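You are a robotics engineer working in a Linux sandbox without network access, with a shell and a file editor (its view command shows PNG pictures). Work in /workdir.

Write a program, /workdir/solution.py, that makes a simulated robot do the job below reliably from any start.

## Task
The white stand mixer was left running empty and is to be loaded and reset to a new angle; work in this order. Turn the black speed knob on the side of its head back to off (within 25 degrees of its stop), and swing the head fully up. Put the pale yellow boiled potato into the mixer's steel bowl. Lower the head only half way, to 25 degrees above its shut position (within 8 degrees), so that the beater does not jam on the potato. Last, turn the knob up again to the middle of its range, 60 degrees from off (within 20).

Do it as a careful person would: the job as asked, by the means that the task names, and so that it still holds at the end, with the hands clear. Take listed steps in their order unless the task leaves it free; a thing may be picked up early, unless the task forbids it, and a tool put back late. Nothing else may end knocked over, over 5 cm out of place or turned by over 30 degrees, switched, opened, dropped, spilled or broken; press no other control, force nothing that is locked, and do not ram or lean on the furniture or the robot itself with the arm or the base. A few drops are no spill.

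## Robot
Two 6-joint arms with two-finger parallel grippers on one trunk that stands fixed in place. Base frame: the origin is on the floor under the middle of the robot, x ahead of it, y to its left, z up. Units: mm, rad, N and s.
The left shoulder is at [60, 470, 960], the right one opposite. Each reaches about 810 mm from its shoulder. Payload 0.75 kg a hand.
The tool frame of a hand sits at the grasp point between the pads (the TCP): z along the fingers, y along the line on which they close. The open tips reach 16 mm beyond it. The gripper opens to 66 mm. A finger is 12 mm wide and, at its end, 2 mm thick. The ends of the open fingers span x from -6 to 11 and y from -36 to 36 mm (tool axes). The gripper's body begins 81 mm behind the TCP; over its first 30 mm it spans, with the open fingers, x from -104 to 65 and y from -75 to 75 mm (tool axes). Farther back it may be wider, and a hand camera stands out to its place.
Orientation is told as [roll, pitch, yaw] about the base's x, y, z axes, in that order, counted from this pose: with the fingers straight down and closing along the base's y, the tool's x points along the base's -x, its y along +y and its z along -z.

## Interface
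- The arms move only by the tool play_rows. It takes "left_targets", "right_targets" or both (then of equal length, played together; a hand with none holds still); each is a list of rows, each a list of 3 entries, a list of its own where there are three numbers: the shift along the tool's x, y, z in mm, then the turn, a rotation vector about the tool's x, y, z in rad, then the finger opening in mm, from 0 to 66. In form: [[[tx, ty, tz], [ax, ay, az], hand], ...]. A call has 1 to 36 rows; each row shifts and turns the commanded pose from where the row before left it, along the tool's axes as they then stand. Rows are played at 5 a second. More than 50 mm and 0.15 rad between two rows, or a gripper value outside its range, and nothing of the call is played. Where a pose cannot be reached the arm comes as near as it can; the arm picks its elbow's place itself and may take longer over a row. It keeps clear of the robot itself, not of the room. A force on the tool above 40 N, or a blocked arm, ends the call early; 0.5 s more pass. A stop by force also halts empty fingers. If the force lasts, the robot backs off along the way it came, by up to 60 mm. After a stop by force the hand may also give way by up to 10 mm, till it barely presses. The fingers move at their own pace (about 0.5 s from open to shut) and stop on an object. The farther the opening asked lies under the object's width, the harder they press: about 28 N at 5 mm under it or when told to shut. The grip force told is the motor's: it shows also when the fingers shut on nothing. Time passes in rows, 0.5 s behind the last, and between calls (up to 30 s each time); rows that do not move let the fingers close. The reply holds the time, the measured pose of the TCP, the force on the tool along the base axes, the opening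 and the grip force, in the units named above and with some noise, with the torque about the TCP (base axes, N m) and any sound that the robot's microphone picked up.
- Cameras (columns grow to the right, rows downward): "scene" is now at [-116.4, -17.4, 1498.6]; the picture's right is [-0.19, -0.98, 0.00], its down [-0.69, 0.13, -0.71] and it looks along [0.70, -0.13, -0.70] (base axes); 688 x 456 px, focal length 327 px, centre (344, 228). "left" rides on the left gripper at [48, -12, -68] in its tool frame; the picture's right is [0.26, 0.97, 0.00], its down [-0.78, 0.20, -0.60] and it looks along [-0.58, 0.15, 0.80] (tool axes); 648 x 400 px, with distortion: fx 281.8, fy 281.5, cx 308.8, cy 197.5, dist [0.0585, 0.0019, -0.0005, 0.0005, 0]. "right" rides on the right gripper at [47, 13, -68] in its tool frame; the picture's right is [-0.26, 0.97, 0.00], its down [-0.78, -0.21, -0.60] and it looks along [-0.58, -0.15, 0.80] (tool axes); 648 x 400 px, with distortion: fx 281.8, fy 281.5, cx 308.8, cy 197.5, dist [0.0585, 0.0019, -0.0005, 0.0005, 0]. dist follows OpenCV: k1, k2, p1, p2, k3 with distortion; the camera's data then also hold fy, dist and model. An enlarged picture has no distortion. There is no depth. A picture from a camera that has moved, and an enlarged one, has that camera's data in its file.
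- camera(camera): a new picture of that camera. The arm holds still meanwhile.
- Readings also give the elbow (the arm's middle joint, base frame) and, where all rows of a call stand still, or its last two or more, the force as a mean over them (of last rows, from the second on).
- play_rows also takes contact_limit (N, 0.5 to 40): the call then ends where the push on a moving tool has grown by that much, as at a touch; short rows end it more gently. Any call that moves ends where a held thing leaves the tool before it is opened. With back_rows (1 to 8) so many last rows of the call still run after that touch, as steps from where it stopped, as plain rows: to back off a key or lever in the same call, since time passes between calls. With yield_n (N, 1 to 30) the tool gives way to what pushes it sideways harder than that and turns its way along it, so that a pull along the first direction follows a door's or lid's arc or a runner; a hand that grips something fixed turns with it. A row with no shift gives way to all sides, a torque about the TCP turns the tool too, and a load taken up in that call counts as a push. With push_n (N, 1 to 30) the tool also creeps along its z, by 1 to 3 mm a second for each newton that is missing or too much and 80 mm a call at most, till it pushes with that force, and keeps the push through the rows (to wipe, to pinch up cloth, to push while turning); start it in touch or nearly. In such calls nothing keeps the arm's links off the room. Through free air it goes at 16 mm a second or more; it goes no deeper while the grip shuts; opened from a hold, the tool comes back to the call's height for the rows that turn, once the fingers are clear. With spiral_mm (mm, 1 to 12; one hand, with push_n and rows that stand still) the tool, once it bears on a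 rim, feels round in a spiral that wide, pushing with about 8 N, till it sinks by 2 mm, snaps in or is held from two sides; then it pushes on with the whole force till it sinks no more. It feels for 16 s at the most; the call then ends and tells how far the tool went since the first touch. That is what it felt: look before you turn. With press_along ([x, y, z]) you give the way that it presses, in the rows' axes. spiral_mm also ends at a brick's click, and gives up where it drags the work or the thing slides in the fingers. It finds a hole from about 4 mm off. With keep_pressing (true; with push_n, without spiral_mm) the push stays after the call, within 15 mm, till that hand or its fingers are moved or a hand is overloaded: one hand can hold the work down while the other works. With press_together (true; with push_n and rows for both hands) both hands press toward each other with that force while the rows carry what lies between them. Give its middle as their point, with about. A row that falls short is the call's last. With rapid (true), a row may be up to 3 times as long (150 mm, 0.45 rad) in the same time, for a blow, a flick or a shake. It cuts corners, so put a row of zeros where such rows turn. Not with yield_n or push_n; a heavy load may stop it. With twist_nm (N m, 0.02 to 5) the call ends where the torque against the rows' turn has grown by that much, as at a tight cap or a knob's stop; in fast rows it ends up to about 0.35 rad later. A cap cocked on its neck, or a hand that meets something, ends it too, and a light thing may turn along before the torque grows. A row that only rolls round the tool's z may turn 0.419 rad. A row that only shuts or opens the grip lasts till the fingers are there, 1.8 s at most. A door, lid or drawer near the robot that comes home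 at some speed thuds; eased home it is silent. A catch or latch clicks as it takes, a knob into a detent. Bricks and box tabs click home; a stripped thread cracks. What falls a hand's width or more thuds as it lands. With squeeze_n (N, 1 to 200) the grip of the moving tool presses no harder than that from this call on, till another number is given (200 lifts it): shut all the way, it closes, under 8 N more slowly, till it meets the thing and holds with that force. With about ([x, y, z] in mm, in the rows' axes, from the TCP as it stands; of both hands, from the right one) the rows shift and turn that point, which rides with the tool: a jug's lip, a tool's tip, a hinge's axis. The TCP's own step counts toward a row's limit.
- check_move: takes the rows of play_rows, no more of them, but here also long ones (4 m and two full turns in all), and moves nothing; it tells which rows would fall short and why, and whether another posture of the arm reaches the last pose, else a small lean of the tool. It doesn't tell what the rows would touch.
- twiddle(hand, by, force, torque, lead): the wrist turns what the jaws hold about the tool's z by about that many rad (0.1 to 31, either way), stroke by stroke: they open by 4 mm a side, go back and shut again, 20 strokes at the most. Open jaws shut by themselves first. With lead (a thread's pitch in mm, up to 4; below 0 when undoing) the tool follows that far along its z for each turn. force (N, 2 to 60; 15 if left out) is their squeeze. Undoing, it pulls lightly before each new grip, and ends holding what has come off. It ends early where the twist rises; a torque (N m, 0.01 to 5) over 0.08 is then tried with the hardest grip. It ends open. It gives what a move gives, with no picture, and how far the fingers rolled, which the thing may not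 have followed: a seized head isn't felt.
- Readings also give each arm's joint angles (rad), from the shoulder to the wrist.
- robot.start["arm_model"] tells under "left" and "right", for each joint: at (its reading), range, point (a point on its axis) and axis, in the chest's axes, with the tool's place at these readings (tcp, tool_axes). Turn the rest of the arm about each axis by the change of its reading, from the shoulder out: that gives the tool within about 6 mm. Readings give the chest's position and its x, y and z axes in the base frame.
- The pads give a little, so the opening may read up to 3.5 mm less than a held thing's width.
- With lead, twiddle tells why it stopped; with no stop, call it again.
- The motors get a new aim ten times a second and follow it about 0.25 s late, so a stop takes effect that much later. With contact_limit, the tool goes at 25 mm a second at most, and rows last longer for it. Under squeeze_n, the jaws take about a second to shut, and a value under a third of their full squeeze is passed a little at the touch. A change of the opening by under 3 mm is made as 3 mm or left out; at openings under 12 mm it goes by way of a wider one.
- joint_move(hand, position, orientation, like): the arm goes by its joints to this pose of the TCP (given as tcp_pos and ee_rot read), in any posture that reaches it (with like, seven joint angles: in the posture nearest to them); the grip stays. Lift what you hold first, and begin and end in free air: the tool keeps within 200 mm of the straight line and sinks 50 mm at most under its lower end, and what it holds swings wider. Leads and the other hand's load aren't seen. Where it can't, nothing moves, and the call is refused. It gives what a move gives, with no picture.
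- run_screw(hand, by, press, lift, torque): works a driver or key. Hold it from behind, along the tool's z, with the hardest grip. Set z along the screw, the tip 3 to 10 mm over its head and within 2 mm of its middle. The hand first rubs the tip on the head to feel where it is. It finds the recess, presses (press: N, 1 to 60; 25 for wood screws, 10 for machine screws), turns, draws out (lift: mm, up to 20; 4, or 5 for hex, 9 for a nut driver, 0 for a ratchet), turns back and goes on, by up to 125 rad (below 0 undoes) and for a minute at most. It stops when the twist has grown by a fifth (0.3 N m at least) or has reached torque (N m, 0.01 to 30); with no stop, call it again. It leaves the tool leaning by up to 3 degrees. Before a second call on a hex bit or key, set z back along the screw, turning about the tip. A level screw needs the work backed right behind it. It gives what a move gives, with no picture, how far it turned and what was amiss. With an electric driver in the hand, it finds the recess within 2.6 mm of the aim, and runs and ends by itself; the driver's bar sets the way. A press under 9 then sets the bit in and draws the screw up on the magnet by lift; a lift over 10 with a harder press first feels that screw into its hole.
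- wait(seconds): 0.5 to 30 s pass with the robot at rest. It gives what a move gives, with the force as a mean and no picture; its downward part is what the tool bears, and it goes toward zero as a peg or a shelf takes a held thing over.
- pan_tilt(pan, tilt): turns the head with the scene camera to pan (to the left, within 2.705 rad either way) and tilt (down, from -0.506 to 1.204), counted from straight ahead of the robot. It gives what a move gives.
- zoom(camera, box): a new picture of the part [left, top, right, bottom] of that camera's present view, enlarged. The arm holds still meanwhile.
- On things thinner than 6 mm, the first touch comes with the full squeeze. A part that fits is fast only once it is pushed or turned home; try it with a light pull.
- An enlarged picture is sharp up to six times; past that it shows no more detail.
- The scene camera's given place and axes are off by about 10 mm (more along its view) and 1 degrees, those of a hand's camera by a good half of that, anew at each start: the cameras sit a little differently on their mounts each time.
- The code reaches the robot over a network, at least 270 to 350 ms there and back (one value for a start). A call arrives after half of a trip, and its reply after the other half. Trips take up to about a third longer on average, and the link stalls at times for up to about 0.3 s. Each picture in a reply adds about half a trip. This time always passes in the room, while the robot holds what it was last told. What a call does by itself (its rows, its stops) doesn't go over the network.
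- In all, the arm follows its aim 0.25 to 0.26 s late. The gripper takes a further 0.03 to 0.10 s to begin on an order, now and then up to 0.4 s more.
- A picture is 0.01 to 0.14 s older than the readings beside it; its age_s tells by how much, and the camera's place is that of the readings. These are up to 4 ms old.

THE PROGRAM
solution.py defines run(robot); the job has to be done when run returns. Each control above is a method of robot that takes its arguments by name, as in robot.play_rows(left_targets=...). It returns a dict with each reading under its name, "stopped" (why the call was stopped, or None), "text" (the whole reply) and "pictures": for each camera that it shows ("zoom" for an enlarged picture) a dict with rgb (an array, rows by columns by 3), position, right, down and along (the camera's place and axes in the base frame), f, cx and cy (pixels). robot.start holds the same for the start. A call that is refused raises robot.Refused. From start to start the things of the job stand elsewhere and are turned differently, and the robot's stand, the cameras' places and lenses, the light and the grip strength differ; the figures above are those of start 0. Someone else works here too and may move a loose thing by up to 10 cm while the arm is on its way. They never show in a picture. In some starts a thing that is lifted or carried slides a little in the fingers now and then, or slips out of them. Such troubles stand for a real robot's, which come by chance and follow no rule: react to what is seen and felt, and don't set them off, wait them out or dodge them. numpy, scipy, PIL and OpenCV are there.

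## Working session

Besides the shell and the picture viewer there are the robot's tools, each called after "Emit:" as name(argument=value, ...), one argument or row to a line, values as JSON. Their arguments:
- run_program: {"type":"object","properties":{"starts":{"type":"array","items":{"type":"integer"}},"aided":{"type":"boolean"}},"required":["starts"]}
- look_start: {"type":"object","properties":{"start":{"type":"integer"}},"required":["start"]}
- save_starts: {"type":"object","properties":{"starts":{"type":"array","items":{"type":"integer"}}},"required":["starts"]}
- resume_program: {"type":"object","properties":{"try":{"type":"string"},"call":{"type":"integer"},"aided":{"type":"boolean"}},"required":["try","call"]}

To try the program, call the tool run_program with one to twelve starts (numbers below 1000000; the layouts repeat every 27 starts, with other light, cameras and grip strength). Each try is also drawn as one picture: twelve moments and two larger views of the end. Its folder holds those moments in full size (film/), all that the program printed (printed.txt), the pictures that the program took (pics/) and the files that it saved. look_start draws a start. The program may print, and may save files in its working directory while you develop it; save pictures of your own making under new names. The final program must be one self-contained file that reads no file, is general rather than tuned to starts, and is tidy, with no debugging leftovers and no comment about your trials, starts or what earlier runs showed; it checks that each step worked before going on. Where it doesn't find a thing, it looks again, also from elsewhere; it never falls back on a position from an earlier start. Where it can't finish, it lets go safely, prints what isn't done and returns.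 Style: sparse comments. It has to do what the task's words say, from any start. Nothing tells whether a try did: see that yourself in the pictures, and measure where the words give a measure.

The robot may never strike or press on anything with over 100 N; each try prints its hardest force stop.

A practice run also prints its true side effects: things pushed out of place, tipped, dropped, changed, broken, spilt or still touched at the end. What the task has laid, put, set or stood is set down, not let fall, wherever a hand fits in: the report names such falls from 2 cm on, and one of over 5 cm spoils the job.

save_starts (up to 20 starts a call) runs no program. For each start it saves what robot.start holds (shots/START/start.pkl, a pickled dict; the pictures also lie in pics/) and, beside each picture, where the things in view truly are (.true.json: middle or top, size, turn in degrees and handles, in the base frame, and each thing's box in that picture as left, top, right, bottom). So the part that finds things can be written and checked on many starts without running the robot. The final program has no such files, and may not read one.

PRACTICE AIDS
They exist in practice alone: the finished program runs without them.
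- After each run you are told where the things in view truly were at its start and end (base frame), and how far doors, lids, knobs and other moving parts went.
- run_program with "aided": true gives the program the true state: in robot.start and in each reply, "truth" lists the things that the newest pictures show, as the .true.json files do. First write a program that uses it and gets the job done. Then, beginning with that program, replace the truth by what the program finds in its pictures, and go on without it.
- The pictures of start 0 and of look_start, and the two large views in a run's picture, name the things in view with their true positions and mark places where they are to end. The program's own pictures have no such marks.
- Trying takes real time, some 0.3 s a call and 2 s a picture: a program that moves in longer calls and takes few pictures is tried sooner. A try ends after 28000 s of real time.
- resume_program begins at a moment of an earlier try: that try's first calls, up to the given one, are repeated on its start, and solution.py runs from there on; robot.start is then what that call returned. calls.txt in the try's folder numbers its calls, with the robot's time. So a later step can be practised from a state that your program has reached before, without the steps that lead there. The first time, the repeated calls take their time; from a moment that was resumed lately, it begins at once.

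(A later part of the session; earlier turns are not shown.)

```bash
cd /workdir; cat dev/load.py dev/dbg.py dev/e3.py dev/e5.py dev/col.py dev/opt1.py dev/t1.py
```

```text
import glob, pickle, json, time
exec(''.join(open(f).read() for f in sorted(glob.glob('/workdir/src/*.py'))))
exec(open('/workdir/dev/dbg.py').read())
np.set_printoptions(precision=2, suppress=True, linewidth=200)
def overlay(view, T, edges, gamma=0.8):
    im = (255 * (view.rgb / 255.) ** gamma).astype(np.uint8).copy()
    for u in view.trace(T, edges)[1]: cv2.circle(im, (int(round(u[0])), int(round(u[1]))), 1, (0, 255, 0), -1)
    return im
def tile(ims, cols, name, sc=1):
    ims = [cv2.resize(i, None, fx=sc, fy=sc, interpolation=cv2.INTER_AREA) for i in ims]
    h = max(i.shape[0] for i in ims); w = max(i.shape[1] for i in ims)
    M = np.zeros((h * -(-len(ims) // cols), w * cols, 3), np.uint8)
    for k, i in enumerate(ims): M[k // cols * h:][:i.shape[0], k % cols * w:][:, :i.shape[1]] = i
    cv2.imwrite(name, M[..., ::-1])
def true_mixer(things):
    h = [t for t in things if t['name'] == 'stand mixer head'][0]
    return aim(h['pivot'], Z, np.cross(Z, h['axis']))
def diff(A, B):
    D = inverse(A) @ B
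    return np.r_[D[:3, 3], turn_of(D) / DEG]
LOG = []
def st(tag, A):
    r = A.reply; h = A.side
    print(tag, 't', r['time'], 'F', r[h + '_ft_force'], 'T', r[h + '_wrist_torque'], 'gap', r[h + '_finger_gap'], r[h + '_finger_force'], 'q', np.round(A.joints, 2), 'stop', r['stopped'], [l for l in r['text'].split('\n') if 'sound' in l or 'hear' in l])
def see(A, solids, T, about, doubt, tag):
    v, tool = A.look()
    T2, sup = measure(v, tool, A.opening, solids, T, about, doubt)
    print(tag, 'support %.2f' % sup, 'moved', apply(inverse(T) @ T2, about) - about, diff(T, T2)[3:], 'tool in model', apply(inverse(T2), tool[:3, 3]))
    LOG.append(overlay(v, T2, outline_for(v, solids, 3, [f.moved(tool) for f in finger_solids(A.opening)])(T2)))
    return T2
def run(robot):
    R = Arm(robot, 'right')
    M = true_mixer(robot.start['truth'])
    print('mount', diff(R.stated_mount, R.mount))
    G = lambda k, out: knob_frame(k) @ aim((0, out, 0), -Y, -Z)
    k = 60 * DEG
    q, room = R.solve(M @ G(k, 180), np.array([0.3, 0.2, 0, 2, -.7, -.8, 1])); print(q, room)
    R.jump(M @ G(k, 180), q); st('standoff', R)
    S = mixer_solids(0)
    H = see(R, S, M, KNOB + 70 * Y, 40, 'knob far')
    R.reach(H @ G(k, 130)); st('near', R); print(diff(H @ G(k, 130), R.tool))
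    H = see(R, S, H, KNOB + 70 * Y, 15, 'knob near')
    for i in range(3):
        R.move(H @ G(k, 94), stride=8); st('in', R); print(diff(H @ G(k, 94), R.tool))
    see(R, S, H, KNOB + 70 * Y, 10, 'knob in')
    R.grip(0); st('grip', R); print(diff(H @ G(k, 94), R.tool))
    LOG.append(R.look()[0].rgb)
    for i in range(7):
        R.play([[[0, 0, 0], [0, 0, -5 * DEG], 0]] * 2); st('turn', R); print(diff(H @ G(k, 94), R.tool))
    R.grip(66); st('open', R)
    R.move(H @ G(0, 150))
    H = see(R, S, H, KNOB + 70 * Y, 15, 'knob after')
    y = 28 * DEG
    GH = lambda a, out: lifted(a) @ aim((300, 22, 56), (-np.sin(y), -np.cos(y), 0), X) @ shift(z=-out)
    R.move(H @ G(0, 190), H @ GH(0, 120)); st('handle far', R)
    H = see(R, S, H, HANDLE, 30, 'handle far')
    R.reach(H @ GH(0, 55))
    H = see(R, S, H, HANDLE, 15, 'handle near')
    R.reach(H @ GH(0, 0), stride=8); st('in', R)
    see(R, S, H, HANDLE, 10, 'handle in')
    R.grip(0); st('grip', R); print(diff(H @ GH(0, 0), R.tool))
    tile(LOG, 3, 'log.png')
    for a in range(5, 56, 5):
        rows = []
        D = inverse(GH(0, 0)) @ GH(1.25 * DEG, 0)
        ok = R.play([[D[:3, 3].tolist(), turn_of(D).tolist(), 0]] * 4); st('lift %d' % a, R); print(diff(H @ GH(a * DEG, 0), R.tool))
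        if not ok: break
    LOG.append(R.look()[0].rgb)
    R.grip(40); st('open', R)
    R.move(R.tool @ shift(z=-100))
    LOG.append(R.look()[0].rgb)
    robot.zoom(camera='scene', box=[200, 30, 460, 300])
    tile(LOG, 3, 'log.png')
import pickle
def run(robot):
    now = robot.start; robot.start = pickle.load(open('/workdir/shots/2/start.pkl', 'rb'))
    R = Arm(robot, 'right'); L = Arm(robot, 'left'); R.reply = L.reply = now
    M = aim((626, -216, 992), Z, np.array([-1., 1, 0])); log = []
    R.grip(66)
    def shot(A, eye, at, roll):
        T = M @ aim(eye, np.subtract(at, eye), roll) @ turn(0.45 * Y) @ shift(-48, 0, 68)
        q, room = A.solve(T, np.array([0.8, 0.2, 0, 1.8, 0, 0, 0])); print(q, room)
        try: A.jump(T, q)
        except robot.Refused as e: print(e); return
        A.play(A.still(2))
        p = robot.zoom(camera=A.side, box=[90, 0, 530, 270])['pictures']['zoom']
        log.append((A.side, p, camera_pose(p) @ inverse(A.stated_mount) @ A.mount))
    R.move(R.tool @ shift(z=-60))
    shot(R, (220, 400, 60), (200, 0, 40), -Z)
    shot(R, (220, 360, -40), (200, 0, -100), -Z)
    shot(R, (230, 230, 130), (200, 0, -100), -Z)
    R.jump(R.home, R.home_joints)
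    log.append(('scene', robot.zoom(camera='scene', box=[215, 100, 425, 320])['pictures']['zoom'], None))
    shot(L, (560, -30, 60), (200, 0, 20), -Z)
    shot(L, (450, -30, 120), (200, 0, -100), -Z)
    pickle.dump(log, open('log.pkl', 'wb'))
exec(open('/workdir/dev/load.py').read())
from scipy.optimize import minimize
S0=pickle.load(open('/workdir/shots/0/start.pkl','rb'))
class Fake: start=S0
ARM={h:Arm(Fake,h) for h in ('left','right')}
def shell(xs,ys,zs,step=14):
    g=[np.linspace(a,b,max(2,int(np.ceil((b-a)/step))+1)) for a,b in (xs,ys,zs)]
    P=np.stack(np.meshgrid(*g,indexing='ij'),-1).reshape(-1,3); return P[((P==P.min(0))|(P==P.max(0))).sum(1)>=2]
def hand(side,gap=62):
    P=[shell((-20,20),(-76,76),(-100,-75)),shell((-30,18),(-20,20),(-135,-100)),shell((-104,-58),(-24,24),(-142,-106)),shell((-58,-30),(-15,15),(-140,-118)),
       shell((42,65),(-23,-1) if side=='left' else (1,23),(-92,-68))]
    for s in (1,-1):
        P+=[shell((-20,20),sorted((s*gap/2,s*(gap/2+22))),(-75,-55)),np.array([(x,s*(gap/2+y),z) for z,x0,x1,y in ((-48,-25,32,18),(-35,-18,28,18),(-10,-10,15,10)) for x in (x0,x1)])]
    P+=[ring((0,0,z),Z,42,12) for z in (-145,-170,-195,-220)]
    return np.vstack(P)
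PROF=np.array([(0,-180),(45,-180),(60,-174),(77,-157),(89,-130),(95,-100),(97,-70),(98,-41)],float)
def bowl_d(P):
    q=np.c_[np.hypot(P[:,0]-206,P[:,1]),P[:,2]]; a,b=PROF[:-1],PROF[1:]; t=np.clip(((q[:,None]-a)*(b-a)).sum(2)/((b-a)**2).sum(1),0,1)
    d=np.linalg.norm(q[:,None]-a-t[...,None]*(b-a),axis=2).min(1)
    out=(q[:,1]<-41)&((q[:,1]<-180)|(q[:,0]>np.interp(q[:,1],PROF[1:,1],PROF[1:,0])))
    return d,out
U=lifted(50*DEG)
BEAT=Solid('b',0,*[ring((206,0,z),Z,r,24) for r,z in ((8,-45),(46,-60),(60,-76),(60,-130),(20,-170))]).moved(U)
OBST=[BEAT,HEAD[0].moved(U),Solid('hub',0,ring((206,0,0),Z,45),ring((206,0,-26),Z,45)).moved(U),Solid('shaft',0,ring((206,0,0),Z,8),ring((206,0,-60),Z,8)).moved(U),Solid('c',0,slab(-6,89,63,10,-192),slab(-22,77,52,10,-8))]
def clear(T,pts,inside=True):
    P=apply(T,pts); d,out=bowl_d(P)
    if inside: d=np.where(out&(pts[:,2]>-110),-d,d)
    return np.stack([d]+[o.distance(P) for o in OBST])
def fall(c,r=22):
    z=np.linspace(c[2]+20,-170,200); d,out=bowl_d(np.c_[np.full(200,c[0]),np.full(200,c[1]),z]); d=np.where(out,-d,d)
    return c[2]-np.interp(-r,-np.minimum.accumulate(d),z)
SH={'left':np.array([60,470,960.]),'right':np.array([60,-470,960.])}
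def TT(x): return pose(x[:3],Rotation.from_euler('ZYZ',x[3:]).as_matrix()@FINGERS_DOWN)
exec(open('/workdir/dev/col.py').read())
rng=np.random.default_rng(0)
for side in ('left','right'):
 pts=hand(side)
 for piv in ([626,-216,992],[661,-180,992],[590,-110,992]):
  M=aim(piv,Z,np.array([-1.,1,0]))
  for drop in (5,25,40):
    def parts(x):
        T=TT(x); c=apply(T,(2,0,4)); w=apply(M@T,(0,0,-200)); C=clear(T,pts)
        el=unit(SH[side]+[0,0,200]-w); fore=apply(inverse(M),w+np.outer([0,50,100,150],el)); fc=min(min(o.distance(fore).min() for o in OBST),bowl_d(fore)[0].min())-38
        return min(C.min(),fc), c[2]+158-drop, np.linalg.norm(w-SH[side])-590, C.min(1), -fall(c)
    def cost(x):
        c,a,b,_,f=parts(x); return -c+2*max(a,0)+2*max(b,0)+2*max(f,0)
    best=[]
    for k in range(14):
        x=np.r_[206+rng.normal()*15,rng.normal()*15,-150+drop,rng.uniform(-3.14,3.14),rng.uniform(0.2,0.8),rng.uniform(-3.14,3.14)]
        sc=np.r_[1,1,1,.01,.01,.01]*10
        o=minimize(lambda u:cost(x+u*sc),np.zeros(6),method='Nelder-Mead',options=dict(maxfev=700,initial_simplex=np.vstack([np.zeros(6),2*np.eye(6)])))
        best.append((o.fun,x+o.x*sc))
    f,x=min(best,key=lambda t:t[0]); T=TT(x); p=parts(x)
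    print(side,piv,drop,'clear %.1f'%p[0],'over %.1f %.1f'%(p[1],p[2]),x[:3].round(),'z',T[:3,2],'x',T[:3,0],p[3].round(),flush=True)
exec(open('/workdir/dev/load.py').read())
for s in range(40):
    d=pickle.load(open(f'/workdir/shots/{s}/start.pkl','rb')); tr=true_mixer(json.load(open(f'/workdir/shots/{s}/pics/000_scene.true.json'))['things'])
    t=time.time(); v=View(d['pictures']['scene']); T,sup=search_mixer(v); t=time.time()-t
    o=[]
    for h in ('left','right'):
        P=pose(d[h+'_tcp_pos'],Rotation.from_euler('xyz',d[h+'_ee_rot']).as_matrix()@FINGERS_DOWN); p=d['pictures'][h]; n=inverse(P)@camera_pose(p)
        M,su=fit_mount(View(p,n)); o+=[round(su,2)]
    print(s,round(sup,2),diff(tr,T),round(t,1),o)
```

```bash
cd /workdir; cat shots/2/pics/000_scene.true.json | python3 -m json.tool | head -250; ls runs/007_start2 runs/007_start2/pics; cat runs/005_start2/printed.txt | tail -50
```

```text
{
    "time_s": 0.0,
    "things": [
        {
            "name": "stand mixer speed dial",
            "centre": [
                539.0,
                -232.0,
                1048.0
            ],
            "handles": [
                [
                    540.0,
                    -231.0,
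                    1048.0
                ]
            ],
            "moves": "turns",
            "axis": [
                0.71,
                0.71,
                0.0
            ],
            "pivot": [
                547.0,
                -224.0,
                1048.0
            ],
            "now": 60.0,
            "shut_open": [
                0.0,
                120.0
            ],
            "box": [
                336,
                173,
                350,
                187
            ]
        },
        {
            "name": "stand mixer head",
            "centre": [
                538.0,
                -128.0,
                1046.0
            ],
            "handles": [
                [
                    413.0,
                    -3.0,
                    1048.0
                ]
            ],
            "moves": "turns",
            "axis": [
                0.71,
                0.71,
                0.0
            ],
            "pivot": [
                626.0,
                -216.0,
                992.0
            ],
            "now": -0.0,
            "shut_open": [
                0.0,
                50.0
            ],
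            "box": [
                244,
                137,
                350,
                246
            ]
        },
        {
            "name": "boiled potato",
            "centre": [
                580.0,
                141.0,
                781.0
            ],
            "size": [
                50.0,
                57.0,
                43.0
            ],
            "yaw": -20.0,
            "tilt": 0,
            "foot_top_z": [
                760.0,
                803.0
            ],
            "box": [
                208,
                262,
                228,
                279
            ]
        },
        {
            "name": "mixer bowl",
            "centre": [
                468.0,
                -84.0,
                876.0
            ],
            "size": [
                237.0,
                200.0,
                150.0
            ],
            "yaw": -135.0,
            "tilt": 0,
            "foot_top_z": [
                800.0,
                951.0
            ],
            "handles": [
                [
                    389.0,
                    -163.0,
                    900.0
                ]
            ],
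            "box": [
                248,
                218,
                336,
                289
            ]
        }
    ]
}
runs/007_start2:
calls.txt
film
film.png
log.pkl
pics
printed.txt
solution.py

runs/007_start2/pics:
062_zoom.json
062_zoom.png
066_zoom.json
066_zoom.png
069_zoom.json
069_zoom.png
072_zoom.json
072_zoom.png
075_zoom.json
075_zoom.png
079_zoom.json
079_zoom.png
[ 0.6   0.4   0.95 -0.16  0.12  0.26]
knob in support 0.65 moved [ 1.48  0.78 -0.69] [-0.75 -1.42  0.58] tool in model [49.31 92.1  57.42]
grip t 17.6 F [-7.5, -2.6, 1.1] T [0.12, -0.09, 0.02] gap 29.5 33.1 q [ 0.24  0.17  0.    2.11 -0.68 -0.81  1.57] stop None []
[ 0.63 -0.03  1.32 -0.04  0.12  0.03]
turn t 19.4 F [-10.7, -6.5, 3.1] T [-0.09, -0.06, 0.26] gap 29.5 32.8 q [ 0.24  0.17  0.    2.11 -0.68 -0.81  1.39] stop None []
[  0.69   0.     1.39   0.02   0.03 -10.06]
turn t 20.6 F [-11.8, -6.9, 1.6] T [0.12, -0.13, 0.19] gap 29.5 33.0 q [ 0.24  0.17  0.    2.11 -0.68 -0.81  1.22] stop None []
[  0.72   0.14   1.59  -0.03   0.09 -19.51]
turn t 21.9 F [-12.7, -7.1, 4.1] T [-0.17, 0.11, -0.11] gap 29.5 33.3 q [ 0.24  0.17  0.    2.11 -0.68 -0.81  1.04] stop None []
[  0.79   0.29   1.58  -0.05   0.07 -29.72]
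turn t 23.1 F [-15.8, -6.3, 2.1] T [0.14, 0.0, -0.11] gap 29.5 33.2 q [ 0.24  0.17  0.    2.11 -0.68 -0.81  0.88] stop None []
[  0.53   0.49   1.73  -0.08   0.08 -39.35]
turn t 24.5 F [-12.1, -7.7, 1.6] T [0.11, -0.3, 0.66] gap 29.5 32.8 q [ 0.24  0.17  0.    2.11 -0.68 -0.81  0.69] stop None []
[  0.67   0.69   1.78  -0.24   0.19 -50.21]
turn t 25.8 F [-8.8, -8.4, 2.4] T [-0.14, 0.0, 0.43] gap 29.5 32.8 q [ 0.24  0.17  0.    2.11 -0.68 -0.81  0.52] stop None ['heard: click']
[  0.8    0.76   1.77  -0.17   0.14 -59.84]
turn t 27.1 F [-7.4, -3.9, 3.3] T [0.17, 0.2, 0.07] gap 29.5 32.9 q [ 0.24  0.17  0.    2.11 -0.68 -0.81  0.36] stop None []
[  1.51   0.81   1.94  -0.15   0.01 -68.87]
open t 28.9 F [-3.9, 0.4, 4.3] T [-0.21, 0.28, -0.17] gap 66.0 0.1 q [ 0.24  0.17  0.    2.11 -0.68 -0.81  0.34] stop None []
knob after support 0.77 moved [-0.4   0.78 -0.14] [-0.71 -1.65  0.45] tool in model [ 47.89 145.79  44.46]
handle far t 36.0 F [-0.1, -13.4, 1.2] T [-0.12, 0.13, 0.45] gap 66.0 0.0 q [ 1.43  0.23  0.    1.93  1.36 -1.26  0.65] stop None []
handle far support 0.80 moved [  9.52  15.48 -26.26] [0.9  1.49 2.5 ] tool in model [353.13 113.89  91.12]
handle near support 0.67 moved [-1.87 -2.47  1.84] [ 0.9  -0.46 -0.81] tool in model [326.15  72.74  52.45]
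in t 44.6 F [-5.4, -12.4, 2.3] T [0.08, -0.17, -0.16] gap 66.0 0.1 q [ 1.18  0.4   0.    1.76  1.2  -1.02  0.69] stop None []
handle in support 0.58 moved [1.79 2.68 2.49] [-0.83  0.02  0.99] tool in model [298.77  18.7   54.9 ]
grip t 47.5 F [-7.0, -12.1, 3.9] T [-0.12, -0.12, 0.34] gap 10.8 32.6 q [ 1.18  0.4   0.    1.75  1.21 -1.01  0.68] stop None []
[ 1.02  2.55  1.26 -0.29  0.15 -0.23]
lift 5 t 49.2 F [-11.2, -7.1, -10.2] T [0.09, -0.59, -0.1] gap 10.8 32.9 q [ 1.18  0.38  0.    1.73  1.3  -0.96  0.64] stop None []
[  5.38 -23.63  -0.7    1.6    0.15  -1.85]
lift 10 t 50.9 F [-17.6, -7.0, -20.1] T [-0.07, -0.52, -0.1] gap 11.0 33.1 q [ 1.17  0.35  0.    1.71  1.41 -0.89  0.58] stop None []
[  8.17 -46.9   -1.63   3.67   0.11  -3.29]
lift 15 t 52.5 F [-16.3, -3.9, -14.4] T [0.03, -0.35, -0.27] gap 11.0 33.2 q [ 1.15  0.29  0.    1.66  1.52 -0.83  0.52] stop None []
[ 10.44 -37.28  -2.34   3.06   0.43  -1.81]
lift 20 t 54.2 F [-18.3, -7.6, -11.6] T [0.04, -0.21, 0.05] gap 10.8 32.9 q [ 1.12  0.24  0.    1.61  1.65 -0.77  0.44] stop None []
[ 12.46 -33.81  -2.97   2.75   0.75  -1.61]
lift 25 t 55.9 F [-22.5, -4.9, -9.3] T [0.02, -0.26, -0.15] gap 10.8 33.0 q [ 1.08  0.2   0.    1.55  1.79 -0.72  0.34] stop None []
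[ 15.   -29.8   -2.94   2.44   1.14  -1.4 ]
lift 30 t 57.8 F [-19.3, 0.4, -5.7] T [-0.07, -0.19, -0.25] gap 10.8 32.9 q [ 1.03  0.17  0.    1.48  1.97 -0.69  0.21] stop None []
[ 16.93 -27.27  -3.83   2.47   1.31  -1.1 ]
lift 35 t 59.4 F [-20.4, -1.8, -3.8] T [-0.03, -0.16, -0.12] gap 10.8 33.1 q [ 0.97  0.15  0.    1.41  2.15 -0.68  0.08] stop None []
[ 18.25 -25.33  -4.27   2.39   1.35  -0.94]
lift 40 t 61.0 F [-16.9, 3.6, -1.5] T [-0.22, -0.05, -0.22] gap 10.8 33.0 q [ 0.91  0.13  0.    1.34  2.35 -0.66 -0.06] stop None []
[ 19.74 -24.66  -5.22   2.41   1.92  -0.8 ]
lift 45 t 62.7 F [-13.7, 1.0, -4.5] T [0.22, -0.42, 0.3] gap 10.8 33.0 q [ 0.84  0.13  0.    1.26  2.54 -0.67 -0.18] stop None []
[ 20.4  -20.55  -5.93   1.89   2.34  -0.57]
lift 50 t 64.3 F [-10.1, 0.3, -3.1] T [0.22, -0.35, 0.16] gap 10.8 33.2 q [ 0.75  0.15  0.    1.16  2.74 -0.7  -0.31] stop None []
[ 20.52 -12.47  -6.34   1.1    2.77  -0.15]
lift 55 t 66.0 F [-29.7, -2.9, -14.4] T [0.13, -0.6, 0.17] gap 10.8 33.1 q [ 0.7   0.18  0.    1.07  2.94 -0.78 -0.42] stop None []
[ 23.2  -31.45  -6.52   3.51   2.31  -0.76]
open t 68.3 F [-13.1, -1.2, -5.8] T [0.0, -0.07, 0.03] gap 40.8 2.7 q [ 0.66  0.18  0.    1.06  2.94 -0.78 -0.42] stop None []
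```

View /workdir/start0/pics/000_scene.png

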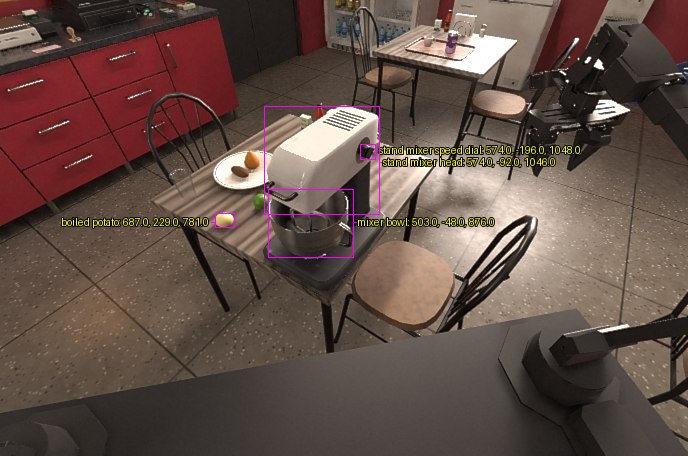

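```bash
cd /workdir; python3 dev/mont.py tmp/m.png 2 1 runs/007_start2/pics/*.png; cat dev/mont.py
```

```text
import sys
from PIL import Image, ImageDraw
out=sys.argv[1]; cols=int(sys.argv[2]); sc=float(sys.argv[3]); fs=sys.argv[4:]
ims=[Image.open(f).convert('RGB') for f in fs]
ims=[i.resize((int(i.width*sc),int(i.height*sc)),Image.LANCZOS) for i in ims]
w=max(i.width for i in ims); h=max(i.height for i in ims)
M=Image.new('RGB',(w*cols,h*((len(ims)+cols-1)//cols)))
for k,(i,f) in enumerate(zip(ims,fs)):
    ImageDraw.Draw(i).text((3,3),'/'.join(f.split('/')[-3:]),fill=(255,255,0))
    M.paste(i,((k%cols)*w,(k//cols)*h))
M.save(out)
```

View /workdir/tmp/m.png

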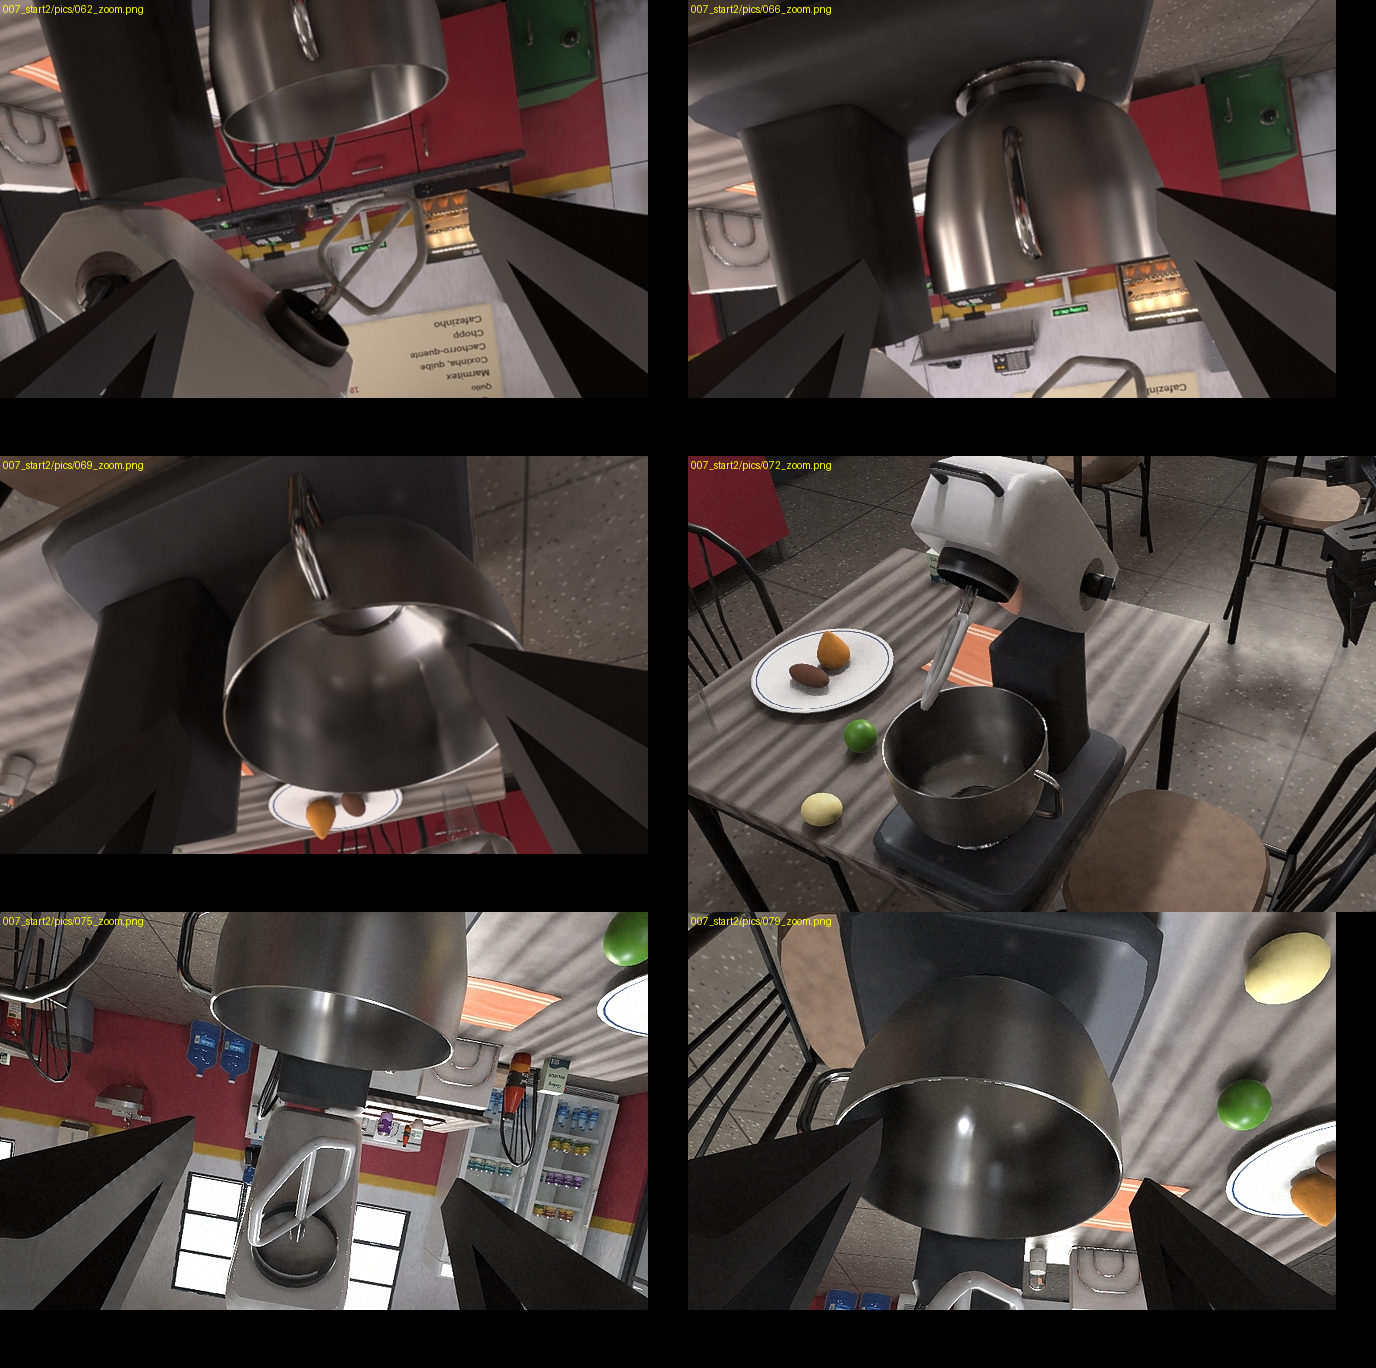

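```bash
cd /workdir; which gcc cc g++ clang tcc; python3 -c "import numba" ; python3 -c "
import pickle,numpy as np
d=pickle.load(open('shots/0/start.pkl','rb'))
for k,v in d['arm_model']['left'].items(): print(k,v)
"; ls runs/003_start0/pics runs/004_start0/pics; cat dev/e1.py
```

```text
at [0.00192, -0.33667, 0.0, 1.58476, -0.00175, 1.90119, 0.00175]
range [[-3.05433, 3.05433], [-1.81514, 1.22173], [0.0, 0.0], [0.03491, 3.10669], [-3.05433, 3.05433], [-1.8326, 2.19911], [-3.05433, 3.05433]]
point [[60.0, 470.0, -48.0], [60.0, 470.0, 0.0], [60.0, 470.0, 0.0], [17.1, 470.1, 302.8], [206.8, 469.7, 366.3], [301.6, 469.5, 398.0], [300.8, 469.7, 293.2]]
axis [[0.0, 0.0, -1.0], [0.002, 1.0, 0.0], [0.0, 0.0, 0.0], [0.002, 1.0, 0.0], [-0.9484, 0.0019, -0.3171], [0.0015, 1.0, 0.0016], [0.0077, -0.0016, 1.0]]
slides [False, False, False, False, False, False, False]
tcp [300.2, 469.8, 198.2]
tool_axes [[-1.0, -0.0011, 0.0069], [-0.0011, 1.0, 0.0016], [-0.0069, 0.0016, -1.0]]
runs/003_start0/pics:
000_left.json
000_left.png
000_right.json
000_right.png
000_scene.json
000_scene.png
001_zoom.json
001_zoom.png
002_zoom.json
002_zoom.png
003_zoom.json
003_zoom.png
006_right.json
006_right.png
008_left.json
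008_left.png
014_scene.json
014_scene.png
015_zoom.json
015_zoom.png

runs/004_start0/pics:
000_left.json
000_left.png
000_right.json
000_right.png
000_scene.json
000_scene.png
001_zoom.json
001_zoom.png
002_zoom.json
002_zoom.png
003_zoom.json
003_zoom.png
004_zoom.json
004_zoom.png
008_right.json
008_right.png
009_zoom.json
009_zoom.png
013_right.json
013_right.png
014_zoom.json
014_zoom.png
018_right.json
018_right.png
019_zoom.json
019_zoom.png
023_right.json
023_right.png
024_zoom.json
024_zoom.png
030_left.json
030_left.png
031_zoom.json
031_zoom.png
035_left.json
035_left.png
036_zoom.json
036_zoom.png
040_left.json
040_left.png
041_zoom.json
041_zoom.png
045_left.json
045_left.png
046_zoom.json
046_zoom.png
def run(robot):
    s = robot.start
    T = {t['name']: t for t in s['truth']} if isinstance(s['truth'], list) else s['truth']
    print(s['truth'])
    h = T['stand mixer head']
    a = unit(h['axis']); f = np.array([-a[1], a[0], 0]); piv = np.array(h['pivot'])
    L = lambda x, y, z: piv + x * f + y * a + z * UP
    log = []
    r = robot.zoom(camera='scene', box=[240, 90, 420, 300]); log.append(r); print(r['text'])
    r = robot.zoom(camera='scene', box=[330, 110, 410, 190]); log.append(r)
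    r = robot.zoom(camera='scene', box=[500, 10, 688, 190]); log.append(r)
    R = frame(a, -UP)
    r = robot.joint_move(hand='right', position=list(L(50, -190, 56)), orientation=list(to_rpy(R))); print(r['text']); print(L(50, -190, 56), to_rpy(R))
    r = robot.camera(camera='right'); log.append(r); print(r['text'])
    R = frame(-f, -UP)
    r = robot.joint_move(hand='left', position=list(L(420, 0, 56)), orientation=list(to_rpy(R))); show('l', r, 'left'); print(L(420, 0, 56), to_rpy(R))
    r = robot.camera(camera='left'); log.append(r)
    r = robot.play_rows(right_targets=[[[0, 0, 20], [0, 0, 0], 66]] * 3, left_targets=[[[0, 0, 20], [0, 0, 0], 66]] * 3); log.append(r); print(r['text']); print(list(r['pictures']))
    r = robot.play_rows(right_targets=[[[0, 0, 0], [0, 0, 0], 66]] * 2); show('r', r, 'right')
    r = robot.play_rows(right_targets=[[[0, 0, 0], [0, 0, 0], 66]] * 2); show('r', r, 'right')
    r = robot.play_rows(right_targets=[[[0, 0, 0], [0, 0, 0], 0]] * 4); show('r', r, 'right')
    r = robot.camera(camera='scene'); log.append(r)
    r = robot.zoom(camera='scene', box=[150, 90, 500, 350]); log.append(r)
    pickle.dump(log, open('log.pkl', 'wb'))which: no gcc in (/usr/local/sbin:/usr/local/bin:/usr/sbin:/usr/bin:/sbin:/bin)
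which: no cc in (/usr/local/sbin:/usr/local/bin:/usr/sbin:/usr/bin:/sbin:/bin)
which: no g++ in (/usr/local/sbin:/usr/local/bin:/usr/sbin:/usr/bin:/sbin:/bin)
which: no clang in (/usr/local/sbin:/usr/local/bin:/usr/sbin:/usr/bin:/sbin:/bin)
which: no tcc in (/usr/local/sbin:/usr/local/bin:/usr/sbin:/usr/bin:/sbin:/bin)
Traceback (most recent call last):
  File "<string>", line 1, in <module>
    import numba
ModuleNotFoundError: No module named 'numba'
```

```bash
cd /workdir; python3 dev/mont.py tmp/m.png 3 0.8 runs/004_start0/pics/0{01,02,03,04,09,14,19,24,31,36,41,46}_zoom.png
```

```text
(no output)
```

View /workdir/tmp/m.png

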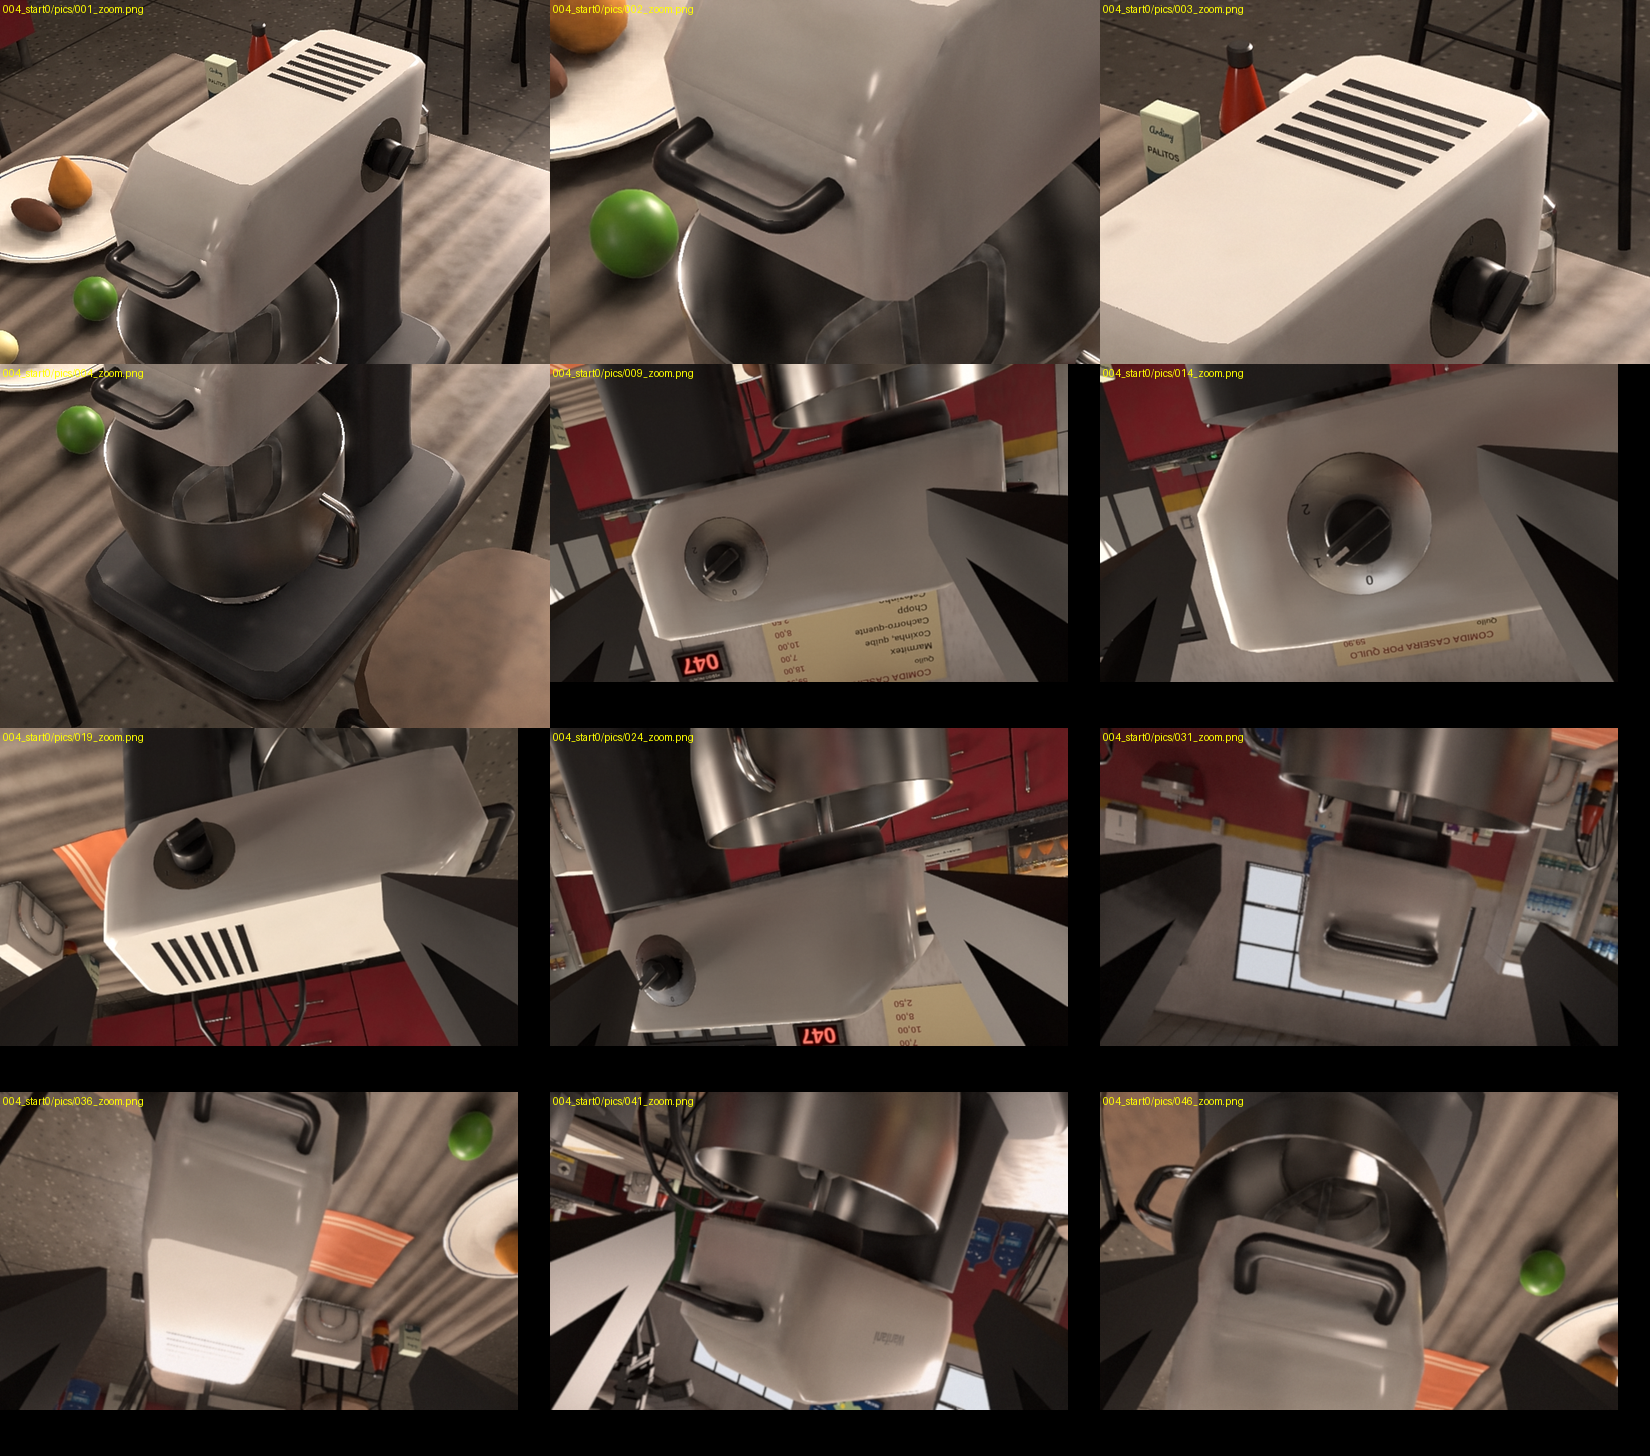

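```bash
cd /workdir; ls runs/006_start0/pics; cat dev/e4.py; python3 dev/mont.py tmp/m.png 2 1.2 runs/006_start0/pics/*_zoom.png
```

```text
000_left.json
000_left.png
000_right.json
000_right.png
000_scene.json
000_scene.png
002_scene.json
002_scene.png
005_zoom.json
005_zoom.png
009_zoom.json
009_zoom.png
013_zoom.json
013_zoom.png
def run(robot):
    A = Arm(robot, 'left'); log = []
    r = robot.pan_tilt(pan=0.6, tilt=0.5)
    sc = View(robot.camera(camera='scene')['pictures']['scene']); eye = sc.eye
    p = np.array([400, 380, 1150.]); w = unit(p - eye); side = unit(np.cross(w, Z)); up = np.cross(side, w)
    for name, z, x in (('fromX', -up, -w), ('fromY', -up, side), ('from-X', -up, w)):
        T = aim(p, z, x) @ shift(z=80)
        q, room = A.solve(T, A.joints); print(name, q, room)
        try: A.jump(T, q)
        except robot.Refused as e: print(e); continue
        A.grip(48)
        u, v = sc.project(apply(A.tool, (0, 0, -95)))
        r = robot.zoom(camera='scene', box=[int(u - 110), int(v - 73), int(u + 110), int(v + 73)])
        log.append((name, A.tool, r['pictures']['zoom'], A.joints))
    pickle.dump(log, open('log.pkl', 'wb'))
```

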